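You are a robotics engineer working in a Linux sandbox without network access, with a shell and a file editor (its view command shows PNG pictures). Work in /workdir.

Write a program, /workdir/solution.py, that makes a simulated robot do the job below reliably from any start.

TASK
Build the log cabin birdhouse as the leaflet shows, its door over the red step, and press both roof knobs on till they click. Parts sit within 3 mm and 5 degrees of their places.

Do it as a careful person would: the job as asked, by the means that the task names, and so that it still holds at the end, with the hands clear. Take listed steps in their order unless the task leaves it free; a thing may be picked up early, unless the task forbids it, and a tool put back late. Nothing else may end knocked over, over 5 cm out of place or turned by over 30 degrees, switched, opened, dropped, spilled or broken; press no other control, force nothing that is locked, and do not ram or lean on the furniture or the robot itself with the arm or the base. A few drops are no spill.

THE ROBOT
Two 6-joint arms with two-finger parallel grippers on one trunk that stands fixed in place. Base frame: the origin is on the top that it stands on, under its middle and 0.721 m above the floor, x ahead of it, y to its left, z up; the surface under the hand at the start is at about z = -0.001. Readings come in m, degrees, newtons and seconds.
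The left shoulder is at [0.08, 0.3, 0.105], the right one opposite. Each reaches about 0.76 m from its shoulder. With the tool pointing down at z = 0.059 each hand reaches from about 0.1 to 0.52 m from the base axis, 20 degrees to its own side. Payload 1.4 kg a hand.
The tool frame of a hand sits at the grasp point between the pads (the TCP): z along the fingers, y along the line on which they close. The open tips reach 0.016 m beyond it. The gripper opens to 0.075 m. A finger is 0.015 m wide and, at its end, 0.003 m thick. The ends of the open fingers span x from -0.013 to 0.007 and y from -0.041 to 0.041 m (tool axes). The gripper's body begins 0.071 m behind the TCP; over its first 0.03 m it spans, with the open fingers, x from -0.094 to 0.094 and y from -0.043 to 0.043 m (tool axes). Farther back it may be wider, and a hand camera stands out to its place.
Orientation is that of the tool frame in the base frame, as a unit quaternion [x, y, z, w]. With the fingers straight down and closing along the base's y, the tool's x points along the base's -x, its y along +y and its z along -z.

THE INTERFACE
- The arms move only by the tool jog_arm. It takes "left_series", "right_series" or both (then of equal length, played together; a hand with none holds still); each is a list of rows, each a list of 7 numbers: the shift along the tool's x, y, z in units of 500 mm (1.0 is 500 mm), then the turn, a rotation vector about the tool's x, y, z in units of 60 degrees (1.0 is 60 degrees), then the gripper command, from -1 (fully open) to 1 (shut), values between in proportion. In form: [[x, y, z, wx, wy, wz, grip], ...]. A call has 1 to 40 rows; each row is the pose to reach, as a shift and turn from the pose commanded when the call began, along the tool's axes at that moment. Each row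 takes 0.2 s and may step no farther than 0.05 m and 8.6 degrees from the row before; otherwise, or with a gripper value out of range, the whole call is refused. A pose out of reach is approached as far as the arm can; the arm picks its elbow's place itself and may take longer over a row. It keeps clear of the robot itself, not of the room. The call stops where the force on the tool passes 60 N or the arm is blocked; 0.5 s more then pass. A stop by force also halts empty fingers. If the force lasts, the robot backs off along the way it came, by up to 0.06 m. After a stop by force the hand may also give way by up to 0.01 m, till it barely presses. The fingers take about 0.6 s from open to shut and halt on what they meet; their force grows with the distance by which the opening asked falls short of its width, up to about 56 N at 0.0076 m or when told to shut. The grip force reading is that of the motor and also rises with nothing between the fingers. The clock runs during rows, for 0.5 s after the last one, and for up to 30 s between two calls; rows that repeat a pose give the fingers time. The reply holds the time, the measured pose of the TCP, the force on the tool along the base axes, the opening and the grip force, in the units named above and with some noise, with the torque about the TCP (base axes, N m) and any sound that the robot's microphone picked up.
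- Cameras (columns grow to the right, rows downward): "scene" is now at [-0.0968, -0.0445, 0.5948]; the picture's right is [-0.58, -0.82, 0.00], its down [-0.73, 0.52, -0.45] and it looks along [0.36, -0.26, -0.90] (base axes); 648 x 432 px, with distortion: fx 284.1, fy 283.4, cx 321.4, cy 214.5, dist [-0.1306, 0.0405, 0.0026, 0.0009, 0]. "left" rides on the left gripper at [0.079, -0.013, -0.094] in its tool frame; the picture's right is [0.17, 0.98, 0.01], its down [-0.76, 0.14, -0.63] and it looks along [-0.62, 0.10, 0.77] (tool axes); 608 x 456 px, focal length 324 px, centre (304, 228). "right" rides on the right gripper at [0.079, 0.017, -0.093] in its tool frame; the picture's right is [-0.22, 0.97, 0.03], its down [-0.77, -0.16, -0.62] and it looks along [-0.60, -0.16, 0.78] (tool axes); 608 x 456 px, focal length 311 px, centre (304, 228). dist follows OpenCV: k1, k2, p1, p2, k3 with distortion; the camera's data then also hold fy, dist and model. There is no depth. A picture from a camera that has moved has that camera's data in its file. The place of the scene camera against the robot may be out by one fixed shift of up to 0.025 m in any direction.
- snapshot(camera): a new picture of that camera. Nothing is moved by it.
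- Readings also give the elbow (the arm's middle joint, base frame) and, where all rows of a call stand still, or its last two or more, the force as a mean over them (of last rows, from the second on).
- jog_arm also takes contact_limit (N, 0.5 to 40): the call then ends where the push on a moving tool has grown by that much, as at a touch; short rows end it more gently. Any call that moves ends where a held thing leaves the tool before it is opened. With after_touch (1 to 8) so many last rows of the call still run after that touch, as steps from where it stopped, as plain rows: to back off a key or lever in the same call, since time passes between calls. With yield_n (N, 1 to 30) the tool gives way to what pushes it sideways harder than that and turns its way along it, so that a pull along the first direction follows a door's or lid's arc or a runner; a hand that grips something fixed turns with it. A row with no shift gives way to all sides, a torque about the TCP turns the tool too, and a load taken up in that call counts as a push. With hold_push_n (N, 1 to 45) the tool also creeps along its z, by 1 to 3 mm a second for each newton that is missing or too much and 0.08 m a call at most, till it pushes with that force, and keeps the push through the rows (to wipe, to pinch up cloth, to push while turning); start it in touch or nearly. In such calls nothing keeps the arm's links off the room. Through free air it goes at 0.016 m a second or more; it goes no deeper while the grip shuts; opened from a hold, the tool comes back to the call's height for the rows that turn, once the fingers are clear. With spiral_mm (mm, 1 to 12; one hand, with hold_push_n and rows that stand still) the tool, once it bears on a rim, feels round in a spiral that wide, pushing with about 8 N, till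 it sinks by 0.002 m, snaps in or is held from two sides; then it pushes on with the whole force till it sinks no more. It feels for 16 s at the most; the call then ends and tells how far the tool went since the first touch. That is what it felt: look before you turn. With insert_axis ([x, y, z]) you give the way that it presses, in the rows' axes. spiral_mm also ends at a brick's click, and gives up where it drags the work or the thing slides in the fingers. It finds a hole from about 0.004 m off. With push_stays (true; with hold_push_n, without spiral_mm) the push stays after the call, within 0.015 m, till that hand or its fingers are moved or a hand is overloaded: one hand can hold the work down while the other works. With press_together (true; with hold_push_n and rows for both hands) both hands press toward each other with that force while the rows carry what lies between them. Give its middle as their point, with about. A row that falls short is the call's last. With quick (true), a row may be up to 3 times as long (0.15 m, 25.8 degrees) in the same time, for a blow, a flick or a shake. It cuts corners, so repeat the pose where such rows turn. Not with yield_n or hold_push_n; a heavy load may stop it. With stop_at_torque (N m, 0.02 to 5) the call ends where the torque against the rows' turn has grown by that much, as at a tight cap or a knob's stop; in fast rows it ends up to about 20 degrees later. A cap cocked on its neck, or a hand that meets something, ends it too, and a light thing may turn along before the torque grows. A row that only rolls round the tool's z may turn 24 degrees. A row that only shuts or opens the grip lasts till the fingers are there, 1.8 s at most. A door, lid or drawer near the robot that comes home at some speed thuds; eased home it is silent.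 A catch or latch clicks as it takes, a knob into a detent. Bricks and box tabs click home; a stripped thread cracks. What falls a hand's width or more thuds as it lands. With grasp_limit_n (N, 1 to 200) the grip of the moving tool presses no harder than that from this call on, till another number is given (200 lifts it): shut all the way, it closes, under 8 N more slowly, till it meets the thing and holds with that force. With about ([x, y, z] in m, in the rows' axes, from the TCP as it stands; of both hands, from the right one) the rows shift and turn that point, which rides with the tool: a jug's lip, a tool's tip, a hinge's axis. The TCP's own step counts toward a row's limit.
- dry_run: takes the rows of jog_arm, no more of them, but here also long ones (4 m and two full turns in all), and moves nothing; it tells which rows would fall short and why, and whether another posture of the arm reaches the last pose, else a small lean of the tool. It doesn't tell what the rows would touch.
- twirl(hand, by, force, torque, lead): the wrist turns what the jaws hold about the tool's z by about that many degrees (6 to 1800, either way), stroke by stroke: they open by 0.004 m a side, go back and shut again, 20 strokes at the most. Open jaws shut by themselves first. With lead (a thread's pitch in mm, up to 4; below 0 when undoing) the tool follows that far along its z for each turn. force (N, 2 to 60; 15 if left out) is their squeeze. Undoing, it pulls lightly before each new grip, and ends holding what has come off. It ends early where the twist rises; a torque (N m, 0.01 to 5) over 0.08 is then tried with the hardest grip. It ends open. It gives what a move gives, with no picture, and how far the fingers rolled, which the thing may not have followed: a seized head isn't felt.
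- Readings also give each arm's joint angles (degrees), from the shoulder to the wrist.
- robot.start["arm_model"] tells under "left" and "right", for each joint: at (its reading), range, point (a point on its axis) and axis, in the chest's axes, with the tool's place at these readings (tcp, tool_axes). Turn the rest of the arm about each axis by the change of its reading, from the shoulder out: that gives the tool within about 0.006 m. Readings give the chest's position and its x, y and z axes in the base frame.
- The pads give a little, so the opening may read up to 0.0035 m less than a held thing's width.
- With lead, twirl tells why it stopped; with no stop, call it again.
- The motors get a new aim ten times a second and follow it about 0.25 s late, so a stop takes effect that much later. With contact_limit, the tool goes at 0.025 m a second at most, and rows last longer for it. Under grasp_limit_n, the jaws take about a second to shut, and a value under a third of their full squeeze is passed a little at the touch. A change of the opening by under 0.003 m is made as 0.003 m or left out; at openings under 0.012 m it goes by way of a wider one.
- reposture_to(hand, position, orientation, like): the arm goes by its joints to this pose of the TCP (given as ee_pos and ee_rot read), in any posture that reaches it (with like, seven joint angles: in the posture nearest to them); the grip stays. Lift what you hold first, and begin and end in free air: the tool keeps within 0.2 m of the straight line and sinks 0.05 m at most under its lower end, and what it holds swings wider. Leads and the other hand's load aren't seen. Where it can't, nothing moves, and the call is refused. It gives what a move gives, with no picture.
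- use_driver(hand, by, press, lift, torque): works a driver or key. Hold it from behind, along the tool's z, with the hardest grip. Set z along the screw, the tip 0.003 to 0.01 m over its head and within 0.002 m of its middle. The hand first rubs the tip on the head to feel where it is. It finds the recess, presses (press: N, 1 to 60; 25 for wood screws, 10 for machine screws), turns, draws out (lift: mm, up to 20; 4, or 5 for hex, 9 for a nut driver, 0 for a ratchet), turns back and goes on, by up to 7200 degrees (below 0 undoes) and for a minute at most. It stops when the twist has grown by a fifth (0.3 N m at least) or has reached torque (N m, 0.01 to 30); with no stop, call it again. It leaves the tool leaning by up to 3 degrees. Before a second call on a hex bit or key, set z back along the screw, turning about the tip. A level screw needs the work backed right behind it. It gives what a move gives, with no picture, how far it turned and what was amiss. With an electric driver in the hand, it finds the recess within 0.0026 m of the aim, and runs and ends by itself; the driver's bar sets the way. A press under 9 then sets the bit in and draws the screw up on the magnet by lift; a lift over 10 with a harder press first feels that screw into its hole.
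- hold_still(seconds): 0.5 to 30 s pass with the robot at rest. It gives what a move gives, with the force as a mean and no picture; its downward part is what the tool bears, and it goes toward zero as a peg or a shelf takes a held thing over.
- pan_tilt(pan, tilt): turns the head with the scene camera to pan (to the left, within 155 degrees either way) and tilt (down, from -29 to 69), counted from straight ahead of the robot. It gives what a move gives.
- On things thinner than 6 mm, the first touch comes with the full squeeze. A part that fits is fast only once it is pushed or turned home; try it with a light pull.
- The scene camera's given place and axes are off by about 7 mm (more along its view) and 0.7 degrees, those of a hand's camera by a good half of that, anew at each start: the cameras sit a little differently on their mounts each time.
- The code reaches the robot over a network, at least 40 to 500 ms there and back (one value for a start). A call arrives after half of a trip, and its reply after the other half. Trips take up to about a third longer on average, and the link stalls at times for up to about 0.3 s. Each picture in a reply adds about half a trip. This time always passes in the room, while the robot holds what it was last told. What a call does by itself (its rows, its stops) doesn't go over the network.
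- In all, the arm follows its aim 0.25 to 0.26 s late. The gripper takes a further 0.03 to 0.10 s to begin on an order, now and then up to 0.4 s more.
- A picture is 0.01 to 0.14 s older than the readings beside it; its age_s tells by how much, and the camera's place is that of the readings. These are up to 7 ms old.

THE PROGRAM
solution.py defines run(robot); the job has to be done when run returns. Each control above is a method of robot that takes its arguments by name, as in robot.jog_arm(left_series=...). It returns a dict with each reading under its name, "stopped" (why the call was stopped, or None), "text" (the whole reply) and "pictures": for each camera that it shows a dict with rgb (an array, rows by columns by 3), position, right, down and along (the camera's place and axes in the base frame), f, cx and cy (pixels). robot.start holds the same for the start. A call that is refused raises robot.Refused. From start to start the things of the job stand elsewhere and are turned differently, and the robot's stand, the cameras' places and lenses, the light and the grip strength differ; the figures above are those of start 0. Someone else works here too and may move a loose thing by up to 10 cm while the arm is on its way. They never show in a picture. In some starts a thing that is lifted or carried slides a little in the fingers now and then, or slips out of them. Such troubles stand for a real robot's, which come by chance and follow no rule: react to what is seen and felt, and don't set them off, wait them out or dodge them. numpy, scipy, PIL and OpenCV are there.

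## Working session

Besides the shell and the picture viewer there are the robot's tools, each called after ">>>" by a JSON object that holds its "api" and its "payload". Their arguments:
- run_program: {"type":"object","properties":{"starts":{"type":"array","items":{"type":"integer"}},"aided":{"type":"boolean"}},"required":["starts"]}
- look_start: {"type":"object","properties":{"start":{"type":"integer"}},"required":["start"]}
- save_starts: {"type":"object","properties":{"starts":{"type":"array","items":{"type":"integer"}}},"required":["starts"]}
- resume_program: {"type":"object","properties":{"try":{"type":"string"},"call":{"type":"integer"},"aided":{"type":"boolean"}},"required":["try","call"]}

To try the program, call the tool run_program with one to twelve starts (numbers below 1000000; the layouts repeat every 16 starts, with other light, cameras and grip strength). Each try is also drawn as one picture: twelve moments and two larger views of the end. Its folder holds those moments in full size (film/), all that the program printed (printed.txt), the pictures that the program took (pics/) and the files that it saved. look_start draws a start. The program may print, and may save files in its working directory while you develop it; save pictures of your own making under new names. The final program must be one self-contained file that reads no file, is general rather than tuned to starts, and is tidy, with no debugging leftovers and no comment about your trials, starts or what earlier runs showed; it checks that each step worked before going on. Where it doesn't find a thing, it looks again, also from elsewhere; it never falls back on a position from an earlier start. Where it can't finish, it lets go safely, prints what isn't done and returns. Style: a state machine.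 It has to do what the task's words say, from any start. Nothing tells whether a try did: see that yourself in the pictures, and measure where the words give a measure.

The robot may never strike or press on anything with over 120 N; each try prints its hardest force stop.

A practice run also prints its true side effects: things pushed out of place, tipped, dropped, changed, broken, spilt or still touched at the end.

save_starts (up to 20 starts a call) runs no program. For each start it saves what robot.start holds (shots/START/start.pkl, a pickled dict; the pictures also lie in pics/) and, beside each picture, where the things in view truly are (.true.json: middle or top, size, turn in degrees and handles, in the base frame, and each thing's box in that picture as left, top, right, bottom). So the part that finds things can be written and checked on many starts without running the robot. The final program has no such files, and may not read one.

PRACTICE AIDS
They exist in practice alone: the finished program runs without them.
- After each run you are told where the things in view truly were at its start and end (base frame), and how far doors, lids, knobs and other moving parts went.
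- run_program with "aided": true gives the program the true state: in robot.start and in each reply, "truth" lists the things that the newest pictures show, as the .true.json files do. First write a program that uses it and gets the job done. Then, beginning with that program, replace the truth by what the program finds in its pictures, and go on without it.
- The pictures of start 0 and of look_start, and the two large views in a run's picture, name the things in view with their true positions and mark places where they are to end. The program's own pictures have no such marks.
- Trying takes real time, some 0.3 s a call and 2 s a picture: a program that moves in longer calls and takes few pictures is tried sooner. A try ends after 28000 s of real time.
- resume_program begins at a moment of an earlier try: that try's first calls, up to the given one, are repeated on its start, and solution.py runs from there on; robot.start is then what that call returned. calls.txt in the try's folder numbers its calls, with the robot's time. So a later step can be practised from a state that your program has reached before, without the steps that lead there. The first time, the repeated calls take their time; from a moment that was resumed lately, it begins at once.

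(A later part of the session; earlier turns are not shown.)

```bash
cd /workdir; cat m/e_arm.py m/g_bench.py
```

```text
# ------------------------------------------------------------------------------------- arms

class Setback(Exception):
    """A step didn't go as planned."""


def ramp(start, end, step):
    """Evenly spaced values after start up to end, no more than step apart."""
    count = max(1, int(np.ceil(np.max(np.abs(end - start) / step))))
    return [start + (end - start) * (i + 1) / count for i in range(count)]


class Arm:
    """One arm: where its tool truly is, and how to get it elsewhere.

    The true pose differs from the motors' by joint offsets, sag and gearing, which the belief
    estimates, and by a small rest (drift) that is forgotten as the arm moves on.
    """

    MODEL_SIGMAS = np.r_[[2.0] * 6, [0.2] * 3, [0.004] * 6]
    DRIFT_SIGMAS = spread(0.7, 0.25)
    MIDDLE = np.array([0, 25, 90, 65, 90, 0])
    STIFFNESS = np.array([80, 80, 80, 10, 10, 10])
    FULL_OPENING = 0.075

    def __init__(self, robot, side, base):
        self.robot, self.side, self.base, self.belief = robot, side, base, base.belief
        self.model, self.drift = (side, "model"), (side, "drift")
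        self.belief.reset(self.model, self.MODEL_SIGMAS)
        self.belief.reset(self.drift, self.DRIFT_SIGMAS)
        self.q, self.grip, self.clicks = None, -1.0, 0
        self.held, self.held_width = None, 0
        self.read(robot.start)
        self.mount = inverse(forward(side, self.q)) @ camera_pose(robot.start["pictures"][side])
        self.camera = Body(self.belief, self, self.mount, spread(3.5, 0.45))
        self.command, self.lead, self.lag = None, np.zeros(6), np.full((2, 6), 0.35)
        self.half_view = (robot.start["pictures"][side]["cy"] - 13) / robot.start["pictures"][side]["f"]
        self.hands, self.calibrated = {}, False

    # Readings and the model

    def read(self, reply):
        self.reply, self.opening = reply, reply[self.side + "_grip_width"]
        self.force = np.array(reply[self.side + "_force"])
        heard = str(reply.get("heard"))
        self.clicks = max(0, self.clicks + heard.count("snap") + heard.count("click") - heard.count("pop"))
        rotation = Rotation.from_quat(reply[self.side + "_ee_rot"]).as_matrix()
        q = solve_joints(self.side, frame(rotation, reply[self.side + "_ee_pos"]))
        self.update(np.delete(reply[self.side + "_joint angles"], 2) if q is None else q)

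    def update(self, q):
        if self.q is not None:
            self.belief.fade(self.drift, self.DRIFT_SIGMAS, np.exp(-(norm(q - self.q) + 0.1) / 60))
        self.q, self.torques = q, gravity_torques(self.side, q)

    def joint_errors(self, q, torques):
        model = self.belief[self.model]
        return model[:6] + np.r_[0, model[6:9] * torques, 0, 0] + model[9:] * (q - self.MIDDLE)

    def pose_at(self, q, torques=None):
        errors = self.joint_errors(q, gravity_torques(self.side, q) if torques is None else torques)
        return self.base.pose() @ forward(self.side, q + errors) @ from_twist(self.belief[self.drift])

    def pose(self):
        return self.pose_at(self.q, self.torques)

    def keys(self):
        return [self.model, self.drift] + self.base.keys()

    def angles_for(self, pose, margin=1.2):
        """Motor angles that bring the tool to a pose, or None if they pass a limit."""
        q = solve_joints(self.side, inverse(self.base.pose()) @ pose @ inverse(from_twist(self.belief[self.drift])))
        if q is None or q[2] < 28 or q[3] > JOINT_HIGH[3] + 8:
            return None
        rough = q - self.belief[self.model][:6]
        q = q - self.joint_errors(rough, gravity_torques(self.side, rough))
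        return q if (q > JOINT_LOW + margin).all() and (q < JOINT_HIGH - margin).all() else None

    def bearing(self, q, point, force):
        """The aim with which the joints, standing at q, push a point of the tool straight down."""
        heights = np.array([transform(self.pose_at(q + step), point)[2] for step in 0.01 * np.eye(7, 6)])
        levers = (heights[6] - heights[:6]) / np.radians(0.01)
        return q + np.degrees(force * levers / self.STIFFNESS)

    def outward(self, position):
        return unit((position - SHOULDER[self.side]) * [1, 1, 0])

    def leaning(self, pose, pivot=None, most=45, axis=None, margin=1.2):
        """The pose with the tool leant outward just enough to be reached, or None."""
        pivot = pose[:3, 3] if pivot is None else pivot
        best = np.cross(self.outward(pivot), [0, 0, 1])
        axis = best if axis is None else axis * np.sign(axis @ best)
        for degrees in np.r_[np.arange(0, min(most, 12), 0.5), np.arange(min(most, 12), most + 0.1, 1.5)]:
            leant = shift(*pivot) @ from_twist(np.r_[0, 0, 0, axis * np.radians(degrees)]) @ shift(*-pivot) @ pose
            if self.angles_for(leant, margin) is not None:
                return leant
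        return None

    # Planning

    def hand(self, opening):
        """Clouds of the finger ends and of the rest of the hand, and the hand's outline for vision."""
        opening = round(opening * 500) / 500
        if opening not in self.hands:
            cloud = hand_shape(opening, FINGER).cloud(0.004)
            bulk = hand_shape(opening, FINGER).cloud(0.008)
            camera = camera_shape(self.mount[:3, 3]).cloud(0.008)
            self.hands[opening] = (cloud[cloud[:, 2] > -0.02], np.vstack([bulk[bulk[:, 2] < -0.02], camera]),
                                   hand_shape(max(opening - 0.003, 0), WIDE_FINGER))
        return self.hands[opening]

    def fits(self, pose, relief, opening, margin=0.002, load=None):
        """Whether the hand, and a load (a cloud in the tool's frame), keep clear at that pose."""
        tips, bulk, _ = self.hand(opening)
        if load is not None:
            tips = np.vstack([tips, load])
        return (relief.gap(transform(pose, tips), margin) > margin - 0.002
                and relief.gap(transform(pose, bulk), margin + 0.004) > margin + 0.002 and self.clears_pole(pose, opening))

    def clears_pole(self, pose, opening):
        tips, bulk, _ = self.hand(opening)
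        return pole_distance(transform(pose, tips)) > 0.045 and pole_distance(transform(pose, bulk)) > 0.052

    def links_fit(self, q, relief):
        joints = [transform(self.base.pose(), f[:3, 3]) for f in link_frames(self.side, q)[:4]]
        points = np.vstack([np.linspace(a, b, 8) for a, b in zip(joints, joints[1:])])
        outer = points[norm(points[:, :2] - SHOULDER[self.side][:2]) > 0.13]
        return relief.gap(outer, 0.04) > 0.05 and pole_distance(points) > 0.07

    def nearest(self, pose):
        """The pose, leant and drawn in as far as it takes to reach it; None if that doesn't do."""
        for back in np.arange(8) * 0.01:
            leant = self.leaning(shift(*-back * self.outward(pose[:3, 3])) @ pose)
            if leant is not None and self.clears_pole(leant, self.opening):
                return leant
        return None

    def climb(self, pose, height):
        """Joint angles on the way up to a height."""
        path = []
        for z in ramp(pose[2, 3], height, 0.015) if height > pose[2, 3] else []:
            leant = self.nearest(shift(z=z - pose[2, 3]) @ pose)
            if leant is None:
                return None
            pose = frame(pose[:3, :3], leant[:3, 3])
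            path.append(self.angles_for(leant))
        return path

    def route(self, goal, relief):
        """A clear path to a pose: up, across and down, as low as can be; None if there is none."""
        start, end = self.pose(), self.angles_for(goal)
        load = transform(self.held.local(), self.held.kind.shape.cloud(0.005)) if self.held else None

        def clear(path, margin):
            return all(self.fits(self.pose_at(q), relief, self.opening, margin, load)
                       and self.links_fit(q, relief) for q in path)

        if end is None or not clear([end], 0.002):
            return None
        for height in (0, 0.1, 0.13, 0.16, 0.19, 0.22, 0.25, 0.28, 0.32):
            up, down = self.climb(start, height), self.climb(goal, height)
            if up is None or down is None:
                break
            down = down[::-1] + [end]
            for across in self.crossings(([self.q] + up)[-1], down[0]):
                margin = 0.014 if len(across) > 10 or height else 0.008
                if clear(across, margin) and clear(down, 0.002) and self.permits(up + across + down[1:]):
                    return up + across + down[1:]
        return None

    def crossings(self, start, end):
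        """Ways between two postures: the straight one, and one drawn in at an end that is near the pole."""
        steps = np.array([1.5, 1.5, 2, 3, 3, 5])
        yield ramp(start, end, steps)
        for pose in (self.pose_at(start), self.pose_at(end)):
            via = self.nearest(shift(*-0.1 * self.outward(pose[:3, 3])) @ pose) if pole_distance(pose[:3, 3]) < 0.2 else None
            if via is not None:
                yield ramp(start, self.angles_for(via), steps) + ramp(self.angles_for(via), end, steps)

    # Moving

    def call(self, name, **arguments):
        reply = getattr(self.robot, name)(**arguments)
        self.read(reply)
        return reply

    def anchor(self):
        """Makes the commanded pose a known one: the one where the tool is."""
        self.command = forward(self.side, np.clip(self.q, JOINT_LOW + 0.5, JOINT_HIGH - 0.5))
        self.call("reposture_to", hand=self.side, position=self.command[:3, 3].tolist(),
                  orientation=Rotation.from_matrix(self.command[:3, :3]).as_quat().tolist())
        self.lead = solve_joints(self.side, self.command) - self.q

    def series(self, poses):
        """The rows for commanded poses, which are given in the motors' frame."""
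        if self.command is None:
            self.anchor()
        twists = [to_twist(inverse(self.command) @ pose) / spread(500, 60) for pose in poses]
        return {self.side + "_series": [twist.tolist() + [self.grip] for twist in twists]}

    def permits(self, path):
        """Whether the robot would follow joint angles without meeting itself."""
        poses = [forward(self.side, q) for q in path[::-1 - len(path) // 16]][::-1]
        return "meet" not in self.robot.dry_run(**self.series(poses))["text"]

    def grips(self, width):
        return abs(self.opening + 0.0005 - width) < 0.003

    def jog(self, poses):
        for first in range(0, len(poses), 40):
            stopped = self.call("jog_arm", **self.series(poses[first:first + 40]))["stopped"]
            self.command = None if stopped else poses[first:first + 40][-1]
            if stopped:
                raise Setback(stopped)
            if self.held and not self.grips(self.held_width):
                raise Setback(f"the {self.held.kind.name} has left the fingers")

    def follow(self, path, pace=0.035, free=True):
        """Follows joint angles, aiming ahead of them by the joints' friction."""
        if self.command is None:
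            self.anchor()
        aims, last, ways = [], self.q, np.zeros(6, int)
        for q in path:
            moving = np.abs(q - last) > 0.04
            ways[moving] = np.sign(q - last)[moving]
            last = np.where(moving, q, last)
            self.lead = np.where(moving, ways * self.lag[(ways > 0).astype(int), range(6)], self.lead)
            aims.append(np.clip(last + self.lead, JOINT_LOW + 0.2, JOINT_HIGH - 0.2))
        self.jog(self.rows_along(aims, pace))
        if free:
            if np.abs(aims[-1] - self.q - self.lead).max() > 1.5:
                dbg('   late', aims[-1] - self.q - self.lead, self.q)  #dev
                self.jog([self.command] * 4)
            self.lead = aims[-1] - self.q
            if np.abs(self.lead).max() > 4:
                dbg('   SHORT', self.lead)  #dev
                self.command = None
                raise Setback("the arm fell short")
            for joint in np.flatnonzero(ways):
                way = int(ways[joint] > 0)
                self.lag[way, joint] += 0.7 * (np.clip(self.lead[joint] * ways[joint], -1.5, 2.2) - self.lag[way, joint])

    def rows_along(self, aims, pace):
        """Commanded poses along joint angles, at most pace (m) apart and easing in and out."""
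        aims = np.array([solve_joints(self.side, self.command), *aims])
        poses = [forward(self.side, q) for q in aims]
        steps = np.array([to_twist(inverse(a) @ b) for a, b in zip(poses, poses[1:])])
        lengths = np.maximum(norm(steps[:, :3]) / pace, np.degrees(norm(steps[:, 3:])) / (190 * pace))
        way = np.r_[0, np.cumsum(lengths + 1e-9)]
        count = int(way[-1]) + (3 if way[-1] > 1 else 1)
        speeds = np.minimum(1, np.minimum(np.arange(count) + 1, count - np.arange(count)) / 2)
        marks = np.cumsum(speeds) / speeds.sum() * way[-1]
        return [forward(self.side, [np.interp(mark, way, joint) for joint in aims.T]) for mark in marks]

    def line(self, goal):
        """Joint angles along the straight way to a pose."""
        if goal is None:
            raise Setback("a pose is out of reach")
        start = self.pose()
        twist = to_twist(inverse(start) @ goal)
        path = [self.angles_for(start @ from_twist(step), 0.3) for step in ramp(np.zeros(6), twist, spread(6, 2))]
        if path[-1] is None:
            raise Setback("a pose is out of reach")
        return [q for q in path if q is not None]

    def move(self, goal, pace=0.012, free=True):
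        self.follow(self.line(goal), pace, free)

    def rise(self, height, pose=None):
        """Goes straight up from a pose, or from where the tool is."""
        pose = self.pose() if pose is None else pose
        path = self.climb(pose, pose[2, 3] + height)
        if path:
            self.follow(path, 0.012)

    def reach(self, goals, relief, pace=0.04):
        """Travels to the first of the poses to which there is a clear way; False if there is none."""
        for goal in goals:
            path = None if goal is None else self.route(goal, relief)
            if path:
                self.follow(path, 0.75 * pace if self.held else pace)
                return True
        return False

    def settle(self, goal, tolerance, points=np.zeros((1, 3)), tries=8):
        """Corrects the joints till points of the tool lie within tolerance of their places, seen from above."""
        for attempt in range(tries):
            miss = transform(self.pose(), points) - transform(goal, points)
            dbg('     settle', miss.ravel() * 1000, self.lead, level=2)  #dev
            if (np.abs(miss * [1, 1, 0.3]) < tolerance * (1 + attempt / tries)).all():
                return
            wanted = self.line(goal)[-1]
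            off = np.abs(wanted - self.q) > np.degrees(tolerance / np.array([0.6, 0.6, 0.5, 0.5, 0.35, 0.12]))
            self.follow([np.where(off, wanted, self.q)])

    def push(self, touch, point, force):
        """Bears straight down with a point of the tool, which met the work at the pose touch."""
< truncated lines 300-344 >
BALL = np.vstack([placed(circle(1, 8), axis, 0) for axis in (X, Y, Z)])
TRAY_FLOOR, UNSEEN_HEIGHT = 0.006, 0.104


def joined(bodies):
    """One shape of several bodies, in the frame of the first."""
    whole, back = Shape(), inverse(bodies[0].pose())
    for body in bodies:
        whole.include(body.kind.shape, back @ body.pose())
    return whole


def lying(kind, pose):
    """A first pose and its errors for a thing that lies on the table or on a tray."""
    ground, level, tilt = {FLOOR: (0, 0.1, 0.05), LEAFLET: (0, 4, 2), ROOF: (0.005, 4, 2),
                           KNOB: (0.003, 3, 0.5)}.get(kind, (TRAY_FLOOR, 2, 0.7))
    return shift(z=ground + kind.rest) @ flattened(pose), spread([40, 40, level], [tilt, tilt, 8])


def landed(kind, pose):
    """The same for a part that has fallen: a small one most likely rests on one of its faces."""
    yaw, pitch, roll = Rotation.from_matrix(pose[:3, :3]).as_euler("ZYX", degrees=True)
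    if kind in TALL:
        return pose, spread([40, 40, 8], 8)
    roll = np.sign(roll) * min(kind.rolls, key=lambda face: abs(face - abs(roll)))
    rotation = turn(Z, yaw) @ turn(Y, pitch * (kind in LOGS)) @ turn(X, roll)
    return shift(*pose[:3, 3]) @ rotation, spread(10, [2, 6, 6] if roll or kind in LOGS else 1)


class Bench:
    """The robot and all that is known about the things on the table."""

    def __init__(self, robot):
        self.robot, self.belief = robot, Belief()
        self.base = Body(self.belief, WORLD, shift(z=0.005), spread([0, 0, 4], [0.15, 0.15, 0]))
        self.right, self.left = self.arms = [Arm(robot, side, self.base) for side in ("right", "left")]
        head = Body(self.belief, self.base, np.eye(4), spread(11, 0))
        self.eye = Body(self.belief, head, np.eye(4), spread(6, 0.6))
        self.things, self.hints, self.upset = [], [], False

    # What is known

    @property
    def house(self):
        return next(iter(self.loose(FLOOR)), None)

    @property
    def mounted(self):
        """The parts of the house, from the bottom up."""
        return sorted((thing for thing in self.things if isinstance(thing.parent, Thing)), key=lambda part: part.nominal[2, 3])

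    def loose(self, *kinds):
        return [thing for thing in self.things if thing.parent is WORLD and thing.kind in kinds]

    def missing(self, kinds):
        return [kind for kind in kinds if sum(thing.kind is kind for thing in self.things) < kind.count]

    def forget(self, thing):
        """Strikes a thing off, and notes where to start looking for it."""
        dbg('   forget', name_of(thing))  #dev
        self.things.remove(thing)
        self.hints.append((1.0, thing.kind, thing.pose()))

    def jostle(self, share=1.0):
        """Allows for a touch: the house may have slid on the table, and each part on those below it."""
        self.house.loosen(share * spread([0.4, 0.4, 0], [0, 0, 0.25]))
        parts, play = self.mounted, share * spread([0.22, 0.22, 0], [0, 0, 0.12])
        for first in range(len(parts)):
            self.belief.loosen_together({part: adjoint(inverse(part.local())) * play for part in parts[first:]})

    def relief(self, *without, ground=None):
        """The heights of all but some things; while a tall part is missing, it may be anywhere."""
        clouds = [thing.cloud(0.003) for thing in self.things if thing not in without and not isinstance(thing.parent, Arm)]
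        clouds += [placed(circle(radius, 150), Z, 0.065) + shoulder
                   for shoulder in SHOULDER.values() for radius in np.arange(0.055, 0, -0.003)]
        return Relief(clouds, UNSEEN_HEIGHT * bool(self.missing(TALL)) if ground is None else ground)

    def strays(self):
        """The fallen parts that have toppled or lie on other things, from the top down."""
        strays = []
        for part in self.loose(*PARTS):
            if part.fallen:
                points = part.cloud(0.005)
                under = self.relief(part, ground=0).under(points)
                if lean(part.pose()) > 10 or np.mean((under > 0.008) & (under < points[:, 2] + 0.003)) > 0.03:
                    strays.append(part)
        return sorted(strays, key=lambda part: -part.cloud(0.005)[:, 2].min())

    # Taking pictures

    def mask_robot(self, view, looking=None):
        back = inverse(view.camera.pose()) @ self.base.pose()
        view.picture.cover(transform(back, (POLE[:, None] + 0.025 * BALL).reshape(-1, 3)))
        for arm in self.arms:
            frames = link_frames(arm.side, arm.q)
            joints = [SHOULDER[arm.side] * [1, 1, 0.3], *(link[:3, 3] for link in frames[:4]),
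                      transform(frames[4], np.array([-0.03, 0, -0.04]))]
            for a, b in list(zip(joints, joints[1:]))[:1 if arm is looking else None]:
                view.picture.cover(transform(back, (np.linspace(a, b, 5)[:, None] + 0.045 * BALL).reshape(-1, 3)))
        return view

    def look(self, arm):
        """A picture of an arm's camera."""
        return self.mask_robot(arm.look(self.things), arm)

    def overview(self, *pan_tilt):
        """A picture of the scene camera, after turning the head if angles are given."""
        if pan_tilt:
            self.robot.pan_tilt(pan=pan_tilt[0], tilt=pan_tilt[1])
            self.eye.loosen(spread(1, 0.3))
        data = self.robot.snapshot(camera="scene")["pictures"]["scene"]
        self.eye.nominal = camera_pose(data)
        return self.mask_robot(View(data, self.eye, self.things))

    # Reading pictures

    def measure_house(self, view):
        whole = [self.house] + self.mounted
        if len(whole) == 1:
            return view.measure(self.house)
        fit = view.measure(self.house, joined(whole), view.screens(whole), spread(1.5, 1))
        if fit:
            view.measure(self.house, floor=spread(0.3, 0.25))
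        return fit

    def confirm(self, view, part):
        """Measures a loose part from near by; forgets it if it isn't there or lies otherwise."""
        fit = view.find(part)
        if not (fit and fit.is_clear()):
            part.loosen(spread([12, 9, 1], [1, 1, 5]))
            farther = view.find(part)
            fit = farther if farther and farther.is_clear() else fit
        if fit and self.likelier(view, fit, part.kind, view.screens([part]))[0] is fit:
            view.accept(part, fit)
            return True
        self.forget(part)
        return False

    def likelier(self, view, fit, kind, screens=()):
        """A fit and its kind, or those of the other kind of log or of a rolled one, if they suit the picture better."""
        if kind not in LOGS:
            return fit, kind
        guesses = [(LOGS[kind is LONG_LOG], fit.pose, spread([9, 2, 2.5], 1))]
        for roll in (45, 90, 135) if self.upset else ():
            twins = [fit.pose @ turn(X, roll), fit.pose @ turn(X, roll - 180)]
            guesses.append((kind, max(twins, key=lambda pose: view.picture.up @ pose[:3, 2]), spread(1, [3, 1, 1])))
        fits = [(fit, kind)] + [(locate(view.picture, other.shape, pose, np.diag(sigmas ** 2), screens), other)
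                                for other, pose, sigmas in guesses]
        dbg('     rivals', [(k.name, round(f.score * 100), round(f.match * 100)) for f, k in fits])  #dev
        return max(fits, key=lambda pair: pair[0].score + pair[0].match)

    def register(self, view, skip=None):
        """Measures the known things in a view, and forgets those that it clearly shows to be gone."""
        kinds = PARTS if view.hand else (FLOOR, ROOF, GABLE, KNOB)
        near = [thing for thing in self.loose(*kinds) if thing is not skip and view.distance(thing) < (0.5 if view.hand else 1)]
        shares = {thing: view.outline(thing).share for thing in near}
        shown = sorted((thing for thing in near if shares[thing] > 0.3), key=lambda thing: kinds.index(thing.kind))
        if len(shown) > 1 and np.sqrt(np.trace(self.belief.predict(shown[0], view.camera)[1][:3, :3])) > 0.012:
            whole = shown + self.mounted * (self.house in shown)
            view.measure(shown[0], joined(whole), view.screens(whole), spread(3, 1))
        for thing in shown:
            fit = self.measure_house(view) if thing is self.house else view.measure(thing)
            if fit and thing.kind is GABLE:
                self.mark_door(view, thing, fit)
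            elif not fit and shares[thing] > 0.75 and view.distance(thing) < 0.36 and thing is not self.house:
                self.forget(thing)

    def mark_door(self, view, gable, fit):
        """Notes how clearly a door's rim shows on a gable, if one of its faces is in sight."""
        eye = inverse(fit.pose)[:3, 3] - [0, 0, 0.03]
        rim = Outline(view.picture, DOOR, fit.pose, [(GABLE.shape, fit.pose)] + view.screens([gable]))
        if len(rim) > 20 and (abs(eye[1]) - 0.01) / norm(eye) ** 2 > 1:
            offsets, strengths = view.picture.edges_across(rim.pixels, rim.normals, 3)
            gable.door_marks.append((strengths ** 2 / (strengths ** 2 + 0.04 ** 2) * np.exp(-offsets ** 2 / 3)).max(1).mean())
            dbg('   door mark', name_of(gable), round(gable.door_marks[-1], 2))  #dev

    def sightings(self, view, kind):
        """Fits, with their kind, of upright things to what is not yet known in a view."""
        picture, back, blind = view.picture, inverse(view.camera.pose()), view.picture.blind
        view.cover_hand()
        for thing in self.things:
            for hull in thing.kind.shape.hulls if thing.cloud(0.01)[:, 2].max() > kind.height - 0.005 else ():
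                picture.cover(transform(back @ thing.pose(), hull.points))
        poses = propose(view, kind, shift(z=0.004 + kind.rest), 0.4 if view.hand else 0.9, kind.count + 2)
        fits = [locate(picture, kind.shape, back @ pose, np.diag(spread([5, 4, 3], [1, 1, 2.5]) ** 2)) for pose in poses]
        picture.blind = blind
        dbg('     sightings', kind.name, [(round(f.merit * 100), *((view.camera.pose() @ f.pose)[:2, 3] * 1000).astype(int).tolist()) for f in fits if f.merit > .3])  #dev
        return [(fit, kind) for fit in fits if fit.merit > (0.1 if kind is LEAFLET else 0.35) and stands_out(picture, fit, kind)]

    def fallen_sightings(self, view, kind):
        """The same for parts that may lie in any way, and on top of others."""
        picture, back, blind, hand = view.picture, inverse(view.camera.pose()), view.picture.blind, view.hand_screen()
        view.cover_hand()
        for thing in self.things:
            picture.cover_edges(view.outline(thing).pixels)
        top = max(part.cloud(0.01)[:, 2].max() for part in [self.house] + self.mounted if part.kind in (FLOOR, *LOGS))
        poses = [back @ pose for ground, roll in itertools.product(np.arange(0.008, top + 0.01, 0.028), kind.rolls)
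                 for pose in propose(view, kind, shift(z=ground) @ kind.attitude(roll), 0.32, 3)]
        picture.blind = blind
        found, relief = [], self.relief(ground=0)
        for pose in poses:
            ray = np.r_[inverse(pose)[:3, 3] * 0.045, 0, 0, 0]
            covariance = np.diag(spread(3, [12, 4, 4]) ** 2) + np.outer(ray, ray)
            fit = locate(picture, kind.shape, pose, covariance, hand)
            if fit.merit > 0.3:
                found.append(self.likelier(view, locate(picture, kind.shape, fit.pose, 0.4 * covariance, hand), kind, hand))
        dbg('     fallen', kind.name, sorted([(round(f.score * 100), round(f.match * 100), round(f.merit * 100), *((view.camera.pose() @ f.pose)[:3, 3] * 1000).astype(int).tolist(), round(lean(view.camera.pose() @ f.pose))) for f, k in found])[::-1][:4])  #dev
        return [(fit, kind) for fit, kind in found if fit.merit > 0.35 and fit.score > 0.68 and stands_out(picture, fit, kind)
                and relief.gap(transform(view.camera.pose() @ fit.pose, kind.shape.cloud(0.005)), 0) < 0.016]

    def find_leaflet(self, view):
        """Maps the leaflet's stand, so that the arms keep clear of it."""
        fit = max((fit for fit, _ in self.sightings(view, LEAFLET)), key=lambda fit: fit.score, default=None)
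        if fit and fit.score > 0.65:
            self.add(view, fit, LEAFLET)

    def add(self, view, fit, kind, fallen=False):
        thing = Thing(self.belief, kind, *(landed if fallen else lying)(kind, view.camera.pose() @ fit.pose))
        thing.fallen = fallen
        self.things.append(thing)
        view.accept(thing, fit)
        dbg('   FOUND', name_of(thing), round(fit.merit, 2), 'z %.1f' % (thing.position()[2] * 1000 - kind.rest * 1000), 'lean %.0f' % lean(thing.pose()))  #dev

    def discover(self, view, sure=0.5):
        """Adds the missing things that a view clearly shows, and notes hints of those that it may show."""
        for rivals in [[FLOOR], [ROOF], [GABLE], LOGS, [KNOB]] if view.hand else [[FLOOR], [ROOF], [GABLE], [KNOB]]:
            fallen = bool(self.upset and view.hand and self.house)
            if fallen:
                found = [sighting for kind in self.missing(rivals) for sighting in self.fallen_sightings(view, kind)]
            else:
                found = [sighting for kind in rivals if self.missing(rivals) for sighting in self.sightings(view, kind)]
            claimed = []
            found.sort(key=lambda pair: -pair[0].merit - fallen * pair[0].score - 0.06 * len(self.missing([pair[1]])))
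            for fit, kind in found:
                pose = view.camera.pose() @ fit.pose
                if self.taken(kind, pose, claimed):
                    continue
                claimed.append(transform(pose, kind.shape.cloud(0.003)))
                if not (fit.is_clear() if fallen else fit.merit > sure + (kind in LOGS) * max(0, norm(fit.pose[:3, 3]) - 0.3)):
                    self.hints.append((fit.merit, kind, pose))
                    continue
                if len(self.missing(rivals)) > 1:
                    fit, kind = self.likelier(view, fit, kind)
                if self.missing([kind]):
                    self.add(view, fit, kind, fallen)

    def taken(self, kind, pose, claimed=()):
        """Whether a thing at that pose would lie within something else or behind the leaflet."""
        points = transform(pose, kind.shape.cloud(0.005))
        relief = Relief([np.zeros((1, 3)), *claimed, *(thing.cloud(0.003) for thing in self.things)], 0)
        return (np.mean(relief.under(points) > np.maximum(points[:, 2], 0.008)) > (0.3 if self.upset else 0.15)
                or any((inverse(leaflet.pose()) @ pose)[0, 3] < -0.03 for leaflet in self.loose(LEAFLET)))

    def next_hint(self, kinds):
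        """The likeliest place where a missing thing of those kinds may be; None if none is left."""
        self.hints.sort(key=lambda hint: hint[0])
        for hint in self.hints[::-1]:
            _, kind, pose = hint
            if kind in self.missing(kinds) and not self.taken(kind, pose):
                self.hints = [other for other in self.hints if norm((other[2] - pose)[:3, 3]) > 0.03]
                return pose[:3, 3]
        return None
```

```bash
cd /workdir; cat m/b_shapes.py m/f_find.py
```

```text
# ----------------------------------------------------------------------------------- shapes

RING = 24


def circle(radius, count=RING):
    angles = (np.arange(count) + 0.5) * 2 * np.pi / count
    return radius * np.c_[np.cos(angles), np.sin(angles)]


def placed(section, axis, level):
    """The corners of a flat figure, set at that level along an axis."""
    return np.insert(np.array(section, float), axis, level, axis=1)


def closed(corners):
    return np.vstack([corners, corners[:1]])


class Shape:
    """Edges and convex solids of a rigid thing: given in millimetres, kept in metres."""

    def __init__(self):
        self.points, self.directions = np.zeros((0, 3)), np.zeros((0, 3))
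        self.rings, self.apexes = np.zeros((0, RING, 3)), np.zeros((0, 3))
        self.hulls, self.planes = [], []
        self.clouds = {}

    def edge(self, corners, step=3.0):
        corners = np.array(corners, float)
        legs = np.diff(corners, axis=0)
        ends = np.cumsum(norm(legs))
        count = max(1, round(ends[-1] / step))
        way = (np.arange(count) + 0.5) * ends[-1] / count
        leg = np.searchsorted(ends, way)
        along = legs[leg] / norm(legs[leg])[:, None]
        self.points = np.vstack([self.points, (corners[leg + 1] - along * (ends[leg] - way)[:, None]) * MM])
        self.directions = np.vstack([self.directions, along])

    def solid(self, corners):
        hull = ConvexHull(np.array(corners, float) * MM)
        planes = hull.equations[np.unique(hull.equations.round(5), axis=0, return_index=True)[1]]
        self.hulls.append(hull)
        self.planes.append(planes + [0, 0, 0, 0.25 * MM])

    def block(self, low, high):
        self.solid(list(itertools.product(*zip(low, high))))

    def prism(self, section, axis, low, high, step=3.0):
        """A solid with sharp edges."""
        faces = placed(section, axis, low), placed(section, axis, high)
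        self.solid(np.vstack(faces))
        for pair in zip(*faces):
            self.edge(pair, step)
        for face in faces:
            for pair in zip(face, closed(face)[1:]):
                self.edge(pair, step)

    def rod(self, section, axis, low, high, step=3.5, taper=1.0):
        """A round solid, whose outline depends on the point of view; it may taper to a share of its section."""
        self.solid(np.vstack([placed(section, axis, low), placed(section * taper, axis, high)]))
        count = max(1, round((high - low) / step))
        rings = [placed(section * (1 + (taper - 1) * share), axis, low + (high - low) * share)
                 for share in (np.arange(count) + 0.5) / count]
        apex = np.eye(3)[axis] * (low + (high - low) / max(1 - taper, 1e-6))
        self.rings = np.vstack([self.rings, np.array(rings) * MM])
        self.apexes = np.vstack([self.apexes, np.tile(apex * MM, (count, 1))])

    def include(self, other, pose):
        self.points = np.vstack([self.points, transform(pose, other.points)])
        self.directions = np.vstack([self.directions, other.directions @ pose[:3, :3].T])
        self.rings = np.vstack([self.rings, transform(pose, other.rings)])
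        self.apexes = np.vstack([self.apexes, transform(pose, other.apexes)])
        for hull in other.hulls:
            self.solid(transform(pose, hull.points) / MM)

    def edges(self, eye):
        """Points and directions of the edges and outlines as seen from the eye."""
        rays, axes = self.rings - eye, unit(self.apexes - eye)[:, None]
        rays -= axes * (rays * axes).sum(2, keepdims=True)
        middle = rays.mean(1, keepdims=True)
        angles = np.arctan2((rays * np.cross(axes, middle)).sum(2), (rays * middle).sum(2))
        rows = np.flatnonzero(np.ptp(angles, axis=1) < 2.5)
        outlines = [self.rings[rows, pick(angles[rows], axis=1)] for pick in (np.argmin, np.argmax)]
        return (np.vstack([self.points, *outlines]),
                np.vstack([self.directions, *(unit(self.apexes[rows] - outline) for outline in outlines)]))

    def hides(self, points, eye):
        hidden = np.zeros(len(points), bool)
        for planes in self.planes:
            at_point, at_eye = points @ planes[:, :3].T + planes[:, 3], planes[:, :3] @ eye + planes[:, 3]
            open_ = np.flatnonzero(~((at_point > 0) & (at_eye > 0)).any(1) & ~hidden)
            at_point = at_point[open_]
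            crossing = at_point / (at_point - at_eye + 1e-12)
            hidden[open_] = np.where(at_point > 0, crossing, 0).max(1) < np.where(at_eye > 0, crossing, 1).min(1)
        return hidden

    def cloud(self, spacing):
        """Points all over the surface, about so far apart."""
        if spacing not in self.clouds:
            points = []
            for hull in self.hulls:
                for a, b, c in hull.points[hull.simplices]:
                    n, m = (int(norm(v) / spacing * 1.5) + 2 for v in (b - a, c - a))
                    u, v = np.meshgrid(np.linspace(0, 1, n), np.linspace(0, 1, m))
                    inside = u + v <= 1 + 1e-9
                    points += [a + np.outer(u[inside], b - a) + np.outer(v[inside], c - a),
                               np.linspace(b, c, max(n, m))]
            points = np.vstack(points)
            self.clouds[spacing] = points[np.unique((points / spacing).round(), axis=0, return_index=True)[1]]
        return self.clouds[spacing]


def log_shape(half, notch, bottom=-10.0, r=10.7, side=9.85, top=9.7, flat=4.9, gap=10.5):
    """Origin in the middle, x along the log; the notches face up and down."""
    shape = Shape()
    full = np.clip(circle(r), [-side, max(bottom, -top)], [side, top])
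    thin = np.clip(full, [-side, -flat], [side, flat])
    width = np.sqrt(r ** 2 - flat ** 2)
    cuts = [-half, -notch - gap, -notch + gap, notch - gap, notch + gap, half]
    for i in range(5):
        shape.rod(thin if i % 2 else full, X, cuts[i], cuts[i + 1])
    for x in (-half, half):
        shape.edge(closed(placed(full, X, x)), 2)
    for up in (1, -1) if bottom < -flat else (1,):
        arch = np.vstack([(width, flat), full[full[:, 1] > flat], (-width, flat)]) * [1, up]
        for x in cuts[1:5]:
            shape.edge(placed(arch, X, x), 2)
            shape.edge(placed(arch[[0, -1]], X, x), 2)
        for start, y in itertools.product((1, 3), (-width, width)):
            shape.edge([(cuts[start], y, up * flat), (cuts[start + 1], y, up * flat)], 3.5)
    return shape


def floor_shape(px=94.6, py=79.6, pz=15.2, sx=39.6, sy=111.5, sz=10.8, lx=58, lz=15.5, half=71.8, notch=45, z0=2.8, **log):
    """Origin on the table under the plate's middle; the red step lies toward -y."""
    shape = Shape()
    shape.prism([(-px, -py), (px, -py), (px, py), (-px, py)], Z, z0, pz, 4.5)
    shape.prism([(-sx, -sy), (sx, -sy), (sx, -py), (-sx, -py)], Z, z0, sz, 4.5)
    for x in (-lx, lx):
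        shape.include(log_shape(half, notch, pz - lz, **log), shift(x * MM, 0, lz * MM) @ turn(Z, 90))
    return shape


def gable_shape(hx=84.9, t=9.9, h0=13.7, ax=9, h1=63, pr=3.1, ph=96, tip=1.8, cone=3, nd=4.9):
    """Origin in the middle of the underside, x along the gable."""
    shape = Shape()
    wall = [(hx, h0), (ax, h1), (-ax, h1), (-hx, h0)]
    feet = [(-hx, -68.5), (-47.5, 47.5), (68.5, hx)]
    shape.solid(np.vstack([placed(wall + [(-hx, nd), (hx, nd)], Y, y) for y in (-t, t)]))
    for left, right in feet:
        shape.block((left, -t, 0), (right, t, nd + 1))
    underside = [corner for a, b in feet for corner in ((a, nd), (a, 0), (b, 0), (b, nd))][1:-1]
    faces = [placed(wall + underside, Y, y) for y in (-t, t)]
    for pair in zip(*faces):
        shape.edge(pair, 2.5)
    for face in faces:
        for pair in zip(face, closed(face)[1:]):
            shape.edge(pair, 3.5)
    shape.rod(circle(pr), Z, h1, ph - cone, 2)
    shape.rod(circle((pr + tip) / 2), Z, ph - cone, ph, 3)
    return shape


def door_shape(dr=14, dz=31, t=9.9):
    """The rim of the door on both faces of a gable."""
    shape = Shape()
    for y in (-t, t):
        shape.edge(closed(placed(circle(dr) + [0, dz], Y, y)), 3)
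    return shape


def roof_shape(bl=74, bw=9.1, bh=22, hx=45, hr=4.15, pl=74.5, iz=14.9, uz=21.2, ey=99, ez=72.6, fy=97.4, fz=79):
    """Origin in the middle of the ridge's top, x along the ridge."""
    shape = Shape()
    shape.prism([(-bw, -bh), (bw, -bh), (bw, 0), (-bw, 0)], X, -bl, bl, 2.5)
    for side in (-1, 1):
        shape.prism([(side * bw, -iz), (side * ey, -ez), (side * fy, -fz), (side * bw, -uz)], X, -pl, pl, 6)
        shape.edge(closed(placed(circle(hr) + [side * hx, 0], Z, 0)), 1.2)
    return shape


def knob_shape(r=9.1, h=20, r2=4.1, h2=13):
    """Origin in the middle of the underside, where the hole is."""
    shape = Shape()
    shape.rod(circle(r), Z, 0, h2, 1.5)
    shape.rod(circle(r), Z, h2, h, 1.2, r2 / r)
    for radius, z in ((r, 0), (r, h2), (r2, h)):
        shape.edge(closed(placed(circle(radius), Z, z)), 2)
    return shape


FINGER_SECTIONS = [(15.8, -5.2, 5.1, 2.5), (9.6, -12, 7.1, 2.5), (-13.4, -28.4, 7, 6.5), (-43.4, -47.8, 10.3, 15.7)]


def finger_shape(sections=FINGER_SECTIONS):
    """One finger in the tool's axes, with its pad on y = 0; sections are z, x from, x to, thickness."""
    shape = Shape()
    rims = [np.array([(back, 0, z), (front, 0, z), (front, thick, z), (back, 0.6 * thick, z)])
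            for z, back, front, thick in sections]
    shape.edge(rims[0][:3], 2)
    for near, far in zip(rims, rims[1:]):
        shape.solid(np.vstack([near, far]))
        for pair in zip(near[:3], far[:3]):
            shape.edge(pair, 2)
    shape.solid([(x, y, z) for z, back in ((-43, -48), (-60, -90), (-71, -90))
                 for x in (back, 10) for y in (0, 17 if z > -50 else 26)])
    return shape


def hand_shape(opening, finger):
    """Both fingers at that opening (m) and the gripper's body."""
    shape = Shape()
    for side in (-1, 1):
        shape.include(finger, shift(y=side * opening / 2) @ np.diag([1, side, 1, 1]))
    shape.block((-90, -45, -85), (6, 45, -66))
    shape.block((-78, -34, -200), (-10, 34, -85))
    return shape


def peg_shape():
    """The end of a gable's peg that stands out of the ridge, in the gable's frame."""
    shape = Shape()
    shape.rod(circle(3.1), Z, 85, 93, 0.8)
    shape.rod(circle(2.5), Z, 93, 96, 1.5)
    shape.edge(closed(placed(circle(1.8), Z, 96)), 1.5)
    return shape


def leaflet_shape():
    """Origin under the middle of the lower edge, which runs along y; the sheet leans toward -x."""
    shape = Shape()
    corners = np.array([(0, 210, 2), (0, -210, 2), (-150, -210, 267), (-150, 210, 267)])
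    shape.solid(np.vstack([corners, corners - [3, 0, 1]]))
    shape.edge(closed(corners), 8)
    return shape


def camera_shape(place):
    """A hand camera at its place (m) and its bracket, in the tool's axes."""
    shape = Shape()
    shape.block(place / MM - 17, place / MM + 17)
    shape.block((-10, -20, -125), (65, 20, -95))
    return shape


FINGER = finger_shape()
WIDE_FINGER = finger_shape([(z + 2 * (z > 10), back - 2, front + 2, thick + 3)
                            for z, back, front, thick in FINGER_SECTIONS])


# ------------------------------------------------------------------------ finding loose things

TILE = 0.16


class Template:
    """What a thing looks like at a pose (camera frame); it scores copies of itself moved a little."""

    def __init__(self, picture, kind, pose):
        self.picture, self.kind = picture, kind
        outline = Outline(picture, kind.shape, pose, whole=True)
        points, normals = transform(pose, outline.points), outline.normals
        few = np.linspace(0, len(outline) - 1, 48).astype(int)
        self.edges, self.normals = points[few].astype(np.float32), normals[few]
        self.inside = transform(pose, kind.painted).astype(np.float32)
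        if kind.plain:
            depth, back = pose[2, 3], inverse(pose)
            aside = np.c_[normals, np.zeros(len(normals))] * max(0.0035, 2.2 * depth / picture.focal)
            around = np.vstack([points + aside, points - aside])
            free = ~kind.shape.hides(transform(back, 2 * around), back[:3, 3])
            x, y = np.vstack([outline.points - kind.middle] * 2)[free][:, picture.level_axes(pose)].T
            sectors = np.round(np.arctan2(y / np.abs(y).max(), x / np.abs(x).max()) / np.pi * 3.999).astype(int) % 8
            groups = [around[free][sectors == sector] for sector in np.unique(sectors)]
            self.around = np.array([group[np.linspace(0, len(group) - 1, 5).astype(int)] for group in groups], np.float32)

    def edge_scores(self, moves, slack):
        return self.picture.edge_score(self.picture.project(self.edges + moves[:, None]), self.normals, slack).mean(1)

    def contrasts(self, moves):
        """From 0 to 1: how well the thing is of one colour that differs from all sides of it."""
        picture = self.picture
        inside, around = (picture.project(points + moves[:, None]) for points in (self.inside, self.around.reshape(-1, 3)))
        shown = picture.contains(inside) + 1e-6
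        shown /= shown.sum(1, keepdims=True)
        tones = sample(picture.tones, inside)
        colour = (tones * shown[..., None]).sum(1, keepdims=True)
        uneven = (norm(tones - colour) ** 2 * shown).sum(1, keepdims=True)
        apart = norm(sample(picture.tones, around) - colour) ** 2
        sides = np.where(picture.contains(around), apart / (apart + 0.08 ** 2 + 4 * uneven), 0.4)
        sides = sides.reshape(len(moves), -1, 5).mean(2)
        return (sides.mean(1) + sides.min(1)) / 2


def stands_out(picture, fit, kind):
    """A knob has few edges, so its colour has to bear a fit out."""
    return kind is not KNOB or Template(picture, kind, fit.pose).contrasts(np.zeros((1, 3)))[0] > 0.7


def propose(view, kind, attitude, reach, most):
    """World poses, best first, at which a thing that lies in that attitude would match the picture."""
    picture, back, centre = view.picture, inverse(view.camera.pose()), view.camera.position()
    radius = norm(transform(attitude, kind.shape.points)[:, :2]).max()
    step = np.clip(radius / 17, 0.002, 0.008)
    steps = np.arange(-TILE / 2, TILE / 2, step)
    offsets = np.array([(x, y, 0) for x in steps for y in steps], np.float32)
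    moves = offsets @ back[:3, :3].T.astype(np.float32)
    period = 360 if lean(attitude) else kind.period
    yaws = np.arange(0, period, np.degrees(0.9 * step / radius)) if period else [0]
    tiles = np.arange(-np.ceil(reach / TILE), np.ceil(reach / TILE) + 1) * TILE
    found = []
    for x, y in itertools.product(centre[0] + tiles, centre[1] + tiles):
        middle = np.array([x, y, attitude[2, 3]])
        places = middle + offsets
        shown = np.flatnonzero(picture.contains(picture.project(transform(back, places))) & in_reach(places, kind)
                               & (norm(places[:, :2] - centre[:2]) < reach))
        slack = max(1, round(0.55 * step * picture.focal / norm(middle - centre)))
        for yaw in yaws if len(shown) else ():
            pose = back @ shift(x, y) @ turn(Z, yaw) @ attitude
            spots = transform(pose, kind.painted).astype(np.float32)
            paint = picture.painted(picture.project(spots + moves[shown, None]), kind.paint).mean(1)
            likely, paint = shown[paint > 0.6], paint[paint > 0.6]
            if len(likely) == 0:
                continue
            origin = moves[likely[norm(moves[likely] - moves[likely].mean(0)).argmin()]]
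            template = Template(picture, kind, shift(*origin) @ pose)
            scores = template.edge_scores(moves[likely] - origin, slack) + 0.2 * (paint - 1)
            best = np.argsort(-scores)[:120]
            likely, scores = likely[best], scores[best]
            if kind.plain:
                scores = (scores + template.contrasts(moves[likely] - origin)) / 2
            found += [(scores[i], *places[likely[i], :2], yaw) for i in np.argsort(-scores)[:12] if scores[i] > 0.4]
    proposals = []
    for _, x, y, yaw in sorted(found, reverse=True)[:1500]:
        pose = shift(x, y) @ turn(Z, yaw)
        if len(proposals) < most and not any(alike(pose, other, kind, period) for other in proposals):
            proposals.append(pose)
    return [pose @ attitude for pose in proposals]


def in_reach(places, kind):
    """Which places are worth searching: those that the arms can get at or run into."""
    right, left = (norm(places[..., :2] - SHOULDER[side][:2]) for side in ("right", "left"))
    return right < 0.33 if kind is LEAFLET else (right < 0.66) | (left < 0.5)


def alike(a, b, kind, period):
    """Whether two poses of a thing are so near that only one can be true."""
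    along, across = np.abs((inverse(a) @ b)[:2, 3])
    turned = (heading(a) - heading(b) + period / 2) % period - period / 2 if period else 0
    return across < 0.012 and along < max(0.012, 0.4 * kind.shape.points[:, 0].max()) and abs(turned) < 12
```

```bash
cd /workdir; cat tsl.py | head -30; python tsl.py 016 2>&1 | tail -30; sed -n 296,345p m/e_arm.py; ls runs | tail -40 | tr '\n' ' '
```

```text
import sys,re,glob,numpy as np
def arr(l): return [np.array(x.split(),float) for x in re.findall(r'\[([-\d\. e+]+)\]',l)]
for d in sorted(sum([glob.glob(f'runs/{a}*') for a in sys.argv[1:]],[])):
    try: L=open(d+'/dbg.txt').read().splitlines()
    except: continue
    n=0;out=[]
    for i,l in enumerate(L):
        s=l.strip()
        if s.startswith('width'): n+=1
        if s.startswith('== carry') and L[i-1].strip().startswith('width'):
            j=next((j for j in range(i+1,min(i+5,len(L))) if L[j].strip().startswith('fit')),None)
            if j and 'left the' not in L[i+1]:
                a=arr(L[j])[0]
                if np.abs(a).max()>2.5: out.append(f"#{n}{a.round(0).astype(int)}")
        if 'left the' in s and s.startswith('!!'): out.append(f'#{n} DROP')
        if s.startswith('forget') and any(x.startswith('== approach') for x in L[max(0,i-5):i]): out.append(f'(F{n+1})')
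    print(d[5:],n,re.sub(' +',' ',' '.join(out)))
016_start49 15 (F8)
016_start50 18 #7[-2 0 3 -1 0 0] (F13) #14[ 1 0 -6 0 -3 0] #15[ 2 0 -4 0 -2 0]
016_start52 19 #4[4 0 3 0 3 1]
016_start54 19 (F12)
016_start55 18 
016_start56 18 #17[0 0 3 0 1 0]
016_start57 17 
016_start58 14 #6[ 0 0 3 -1 0 0] #14 DROP
016_start59 18 #6[-2 0 3 -1 0 0]
016_start61 18 #4[-3 0 2 -1 0 0] (F7) #7[-3 0 1 -2 0 0] #8[-3 0 1 -3 0 0] #11[-5 0 1 -1 0 0] #12[-4 0 -2 1 0 -1] #16[-1 0 -2 0 -4 0]
016_start62 18 
016_start63 19 (F7) (F8)
            self.follow([np.where(off, wanted, self.q)])

    def push(self, touch, point, force):
        """Bears straight down with a point of the tool, which met the work at the pose touch."""
        sunk = (transform(touch, point) - transform(self.pose(), point))[2]
        q = self.angles_for(shift(z=-sunk) @ touch, -5)
        if q is None or sunk > 0.021:
            self.command = None
            raise Setback("the fingers slid off")
        aim = np.clip(self.bearing(q, point, force) + self.lead, JOINT_LOW + 0.2, JOINT_HIGH - 0.2)
        rows = self.rows_along([aim], 0.005)
        self.jog(rows + rows[-1:])

    def set_fingers(self, opening):
        if self.command is None:
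            self.anchor()
        self.grip = float(1 - 2 * opening / self.FULL_OPENING)
        self.jog([self.command] * 3)

    def clear_view(self):
        """Shuts empty fingers, so that they hide little."""
        if not self.held and self.opening > 0.01:
            self.set_fingers(0.002)

    def let_go(self):
        self.held = None
        self.set_fingers(self.held_width + 0.01)

    def lay_down(self, relief):
        """Lowers the part in hand onto whatever is under it, and lets go."""
        self.move(shift(z=-relief.gap(self.held.cloud(0.005), 0)) @ self.pose(), 0.005, free=False)
        self.held.attach(WORLD, self.held.pose(), spread(3, 3))
        self.let_go()

    def look(self, bodies):
        """A picture, taken again for as long as the arm hasn't come to rest."""
        for _ in range(4):
            before = self.pose()
            data = self.robot.snapshot(camera=self.side)["pictures"][self.side]
            q = solve_joints(self.side, camera_pose(data) @ inverse(self.mount))
            self.update(self.q if q is None else q)
            if norm((self.pose() - before)[:3, 3]) < 0.001:
                break
            dbg('   MOVING', (self.pose() - before)[:3, 3] * 1000)  #dev
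        return View(data, self.camera, bodies, self.hand(self.opening)[2])
010_start27 010_start29 010_start30 011_start0 012_start0 012_start16 013_start0 014_start0 015_start33 015_start35 015_start37 015_start40 015_start44 015_start45 016_start49 016_start50 016_start52 016_start54 016_start55 016_start56 016_start57 016_start58 016_start59 016_start61 016_start62 016_start63 017_start10 017_start11 017_start12 017_start3 017_start4 017_start6 017_start7 017_start9 018_start10 018_start11 018_start3 018_start4 018_start7 018_start9 
```

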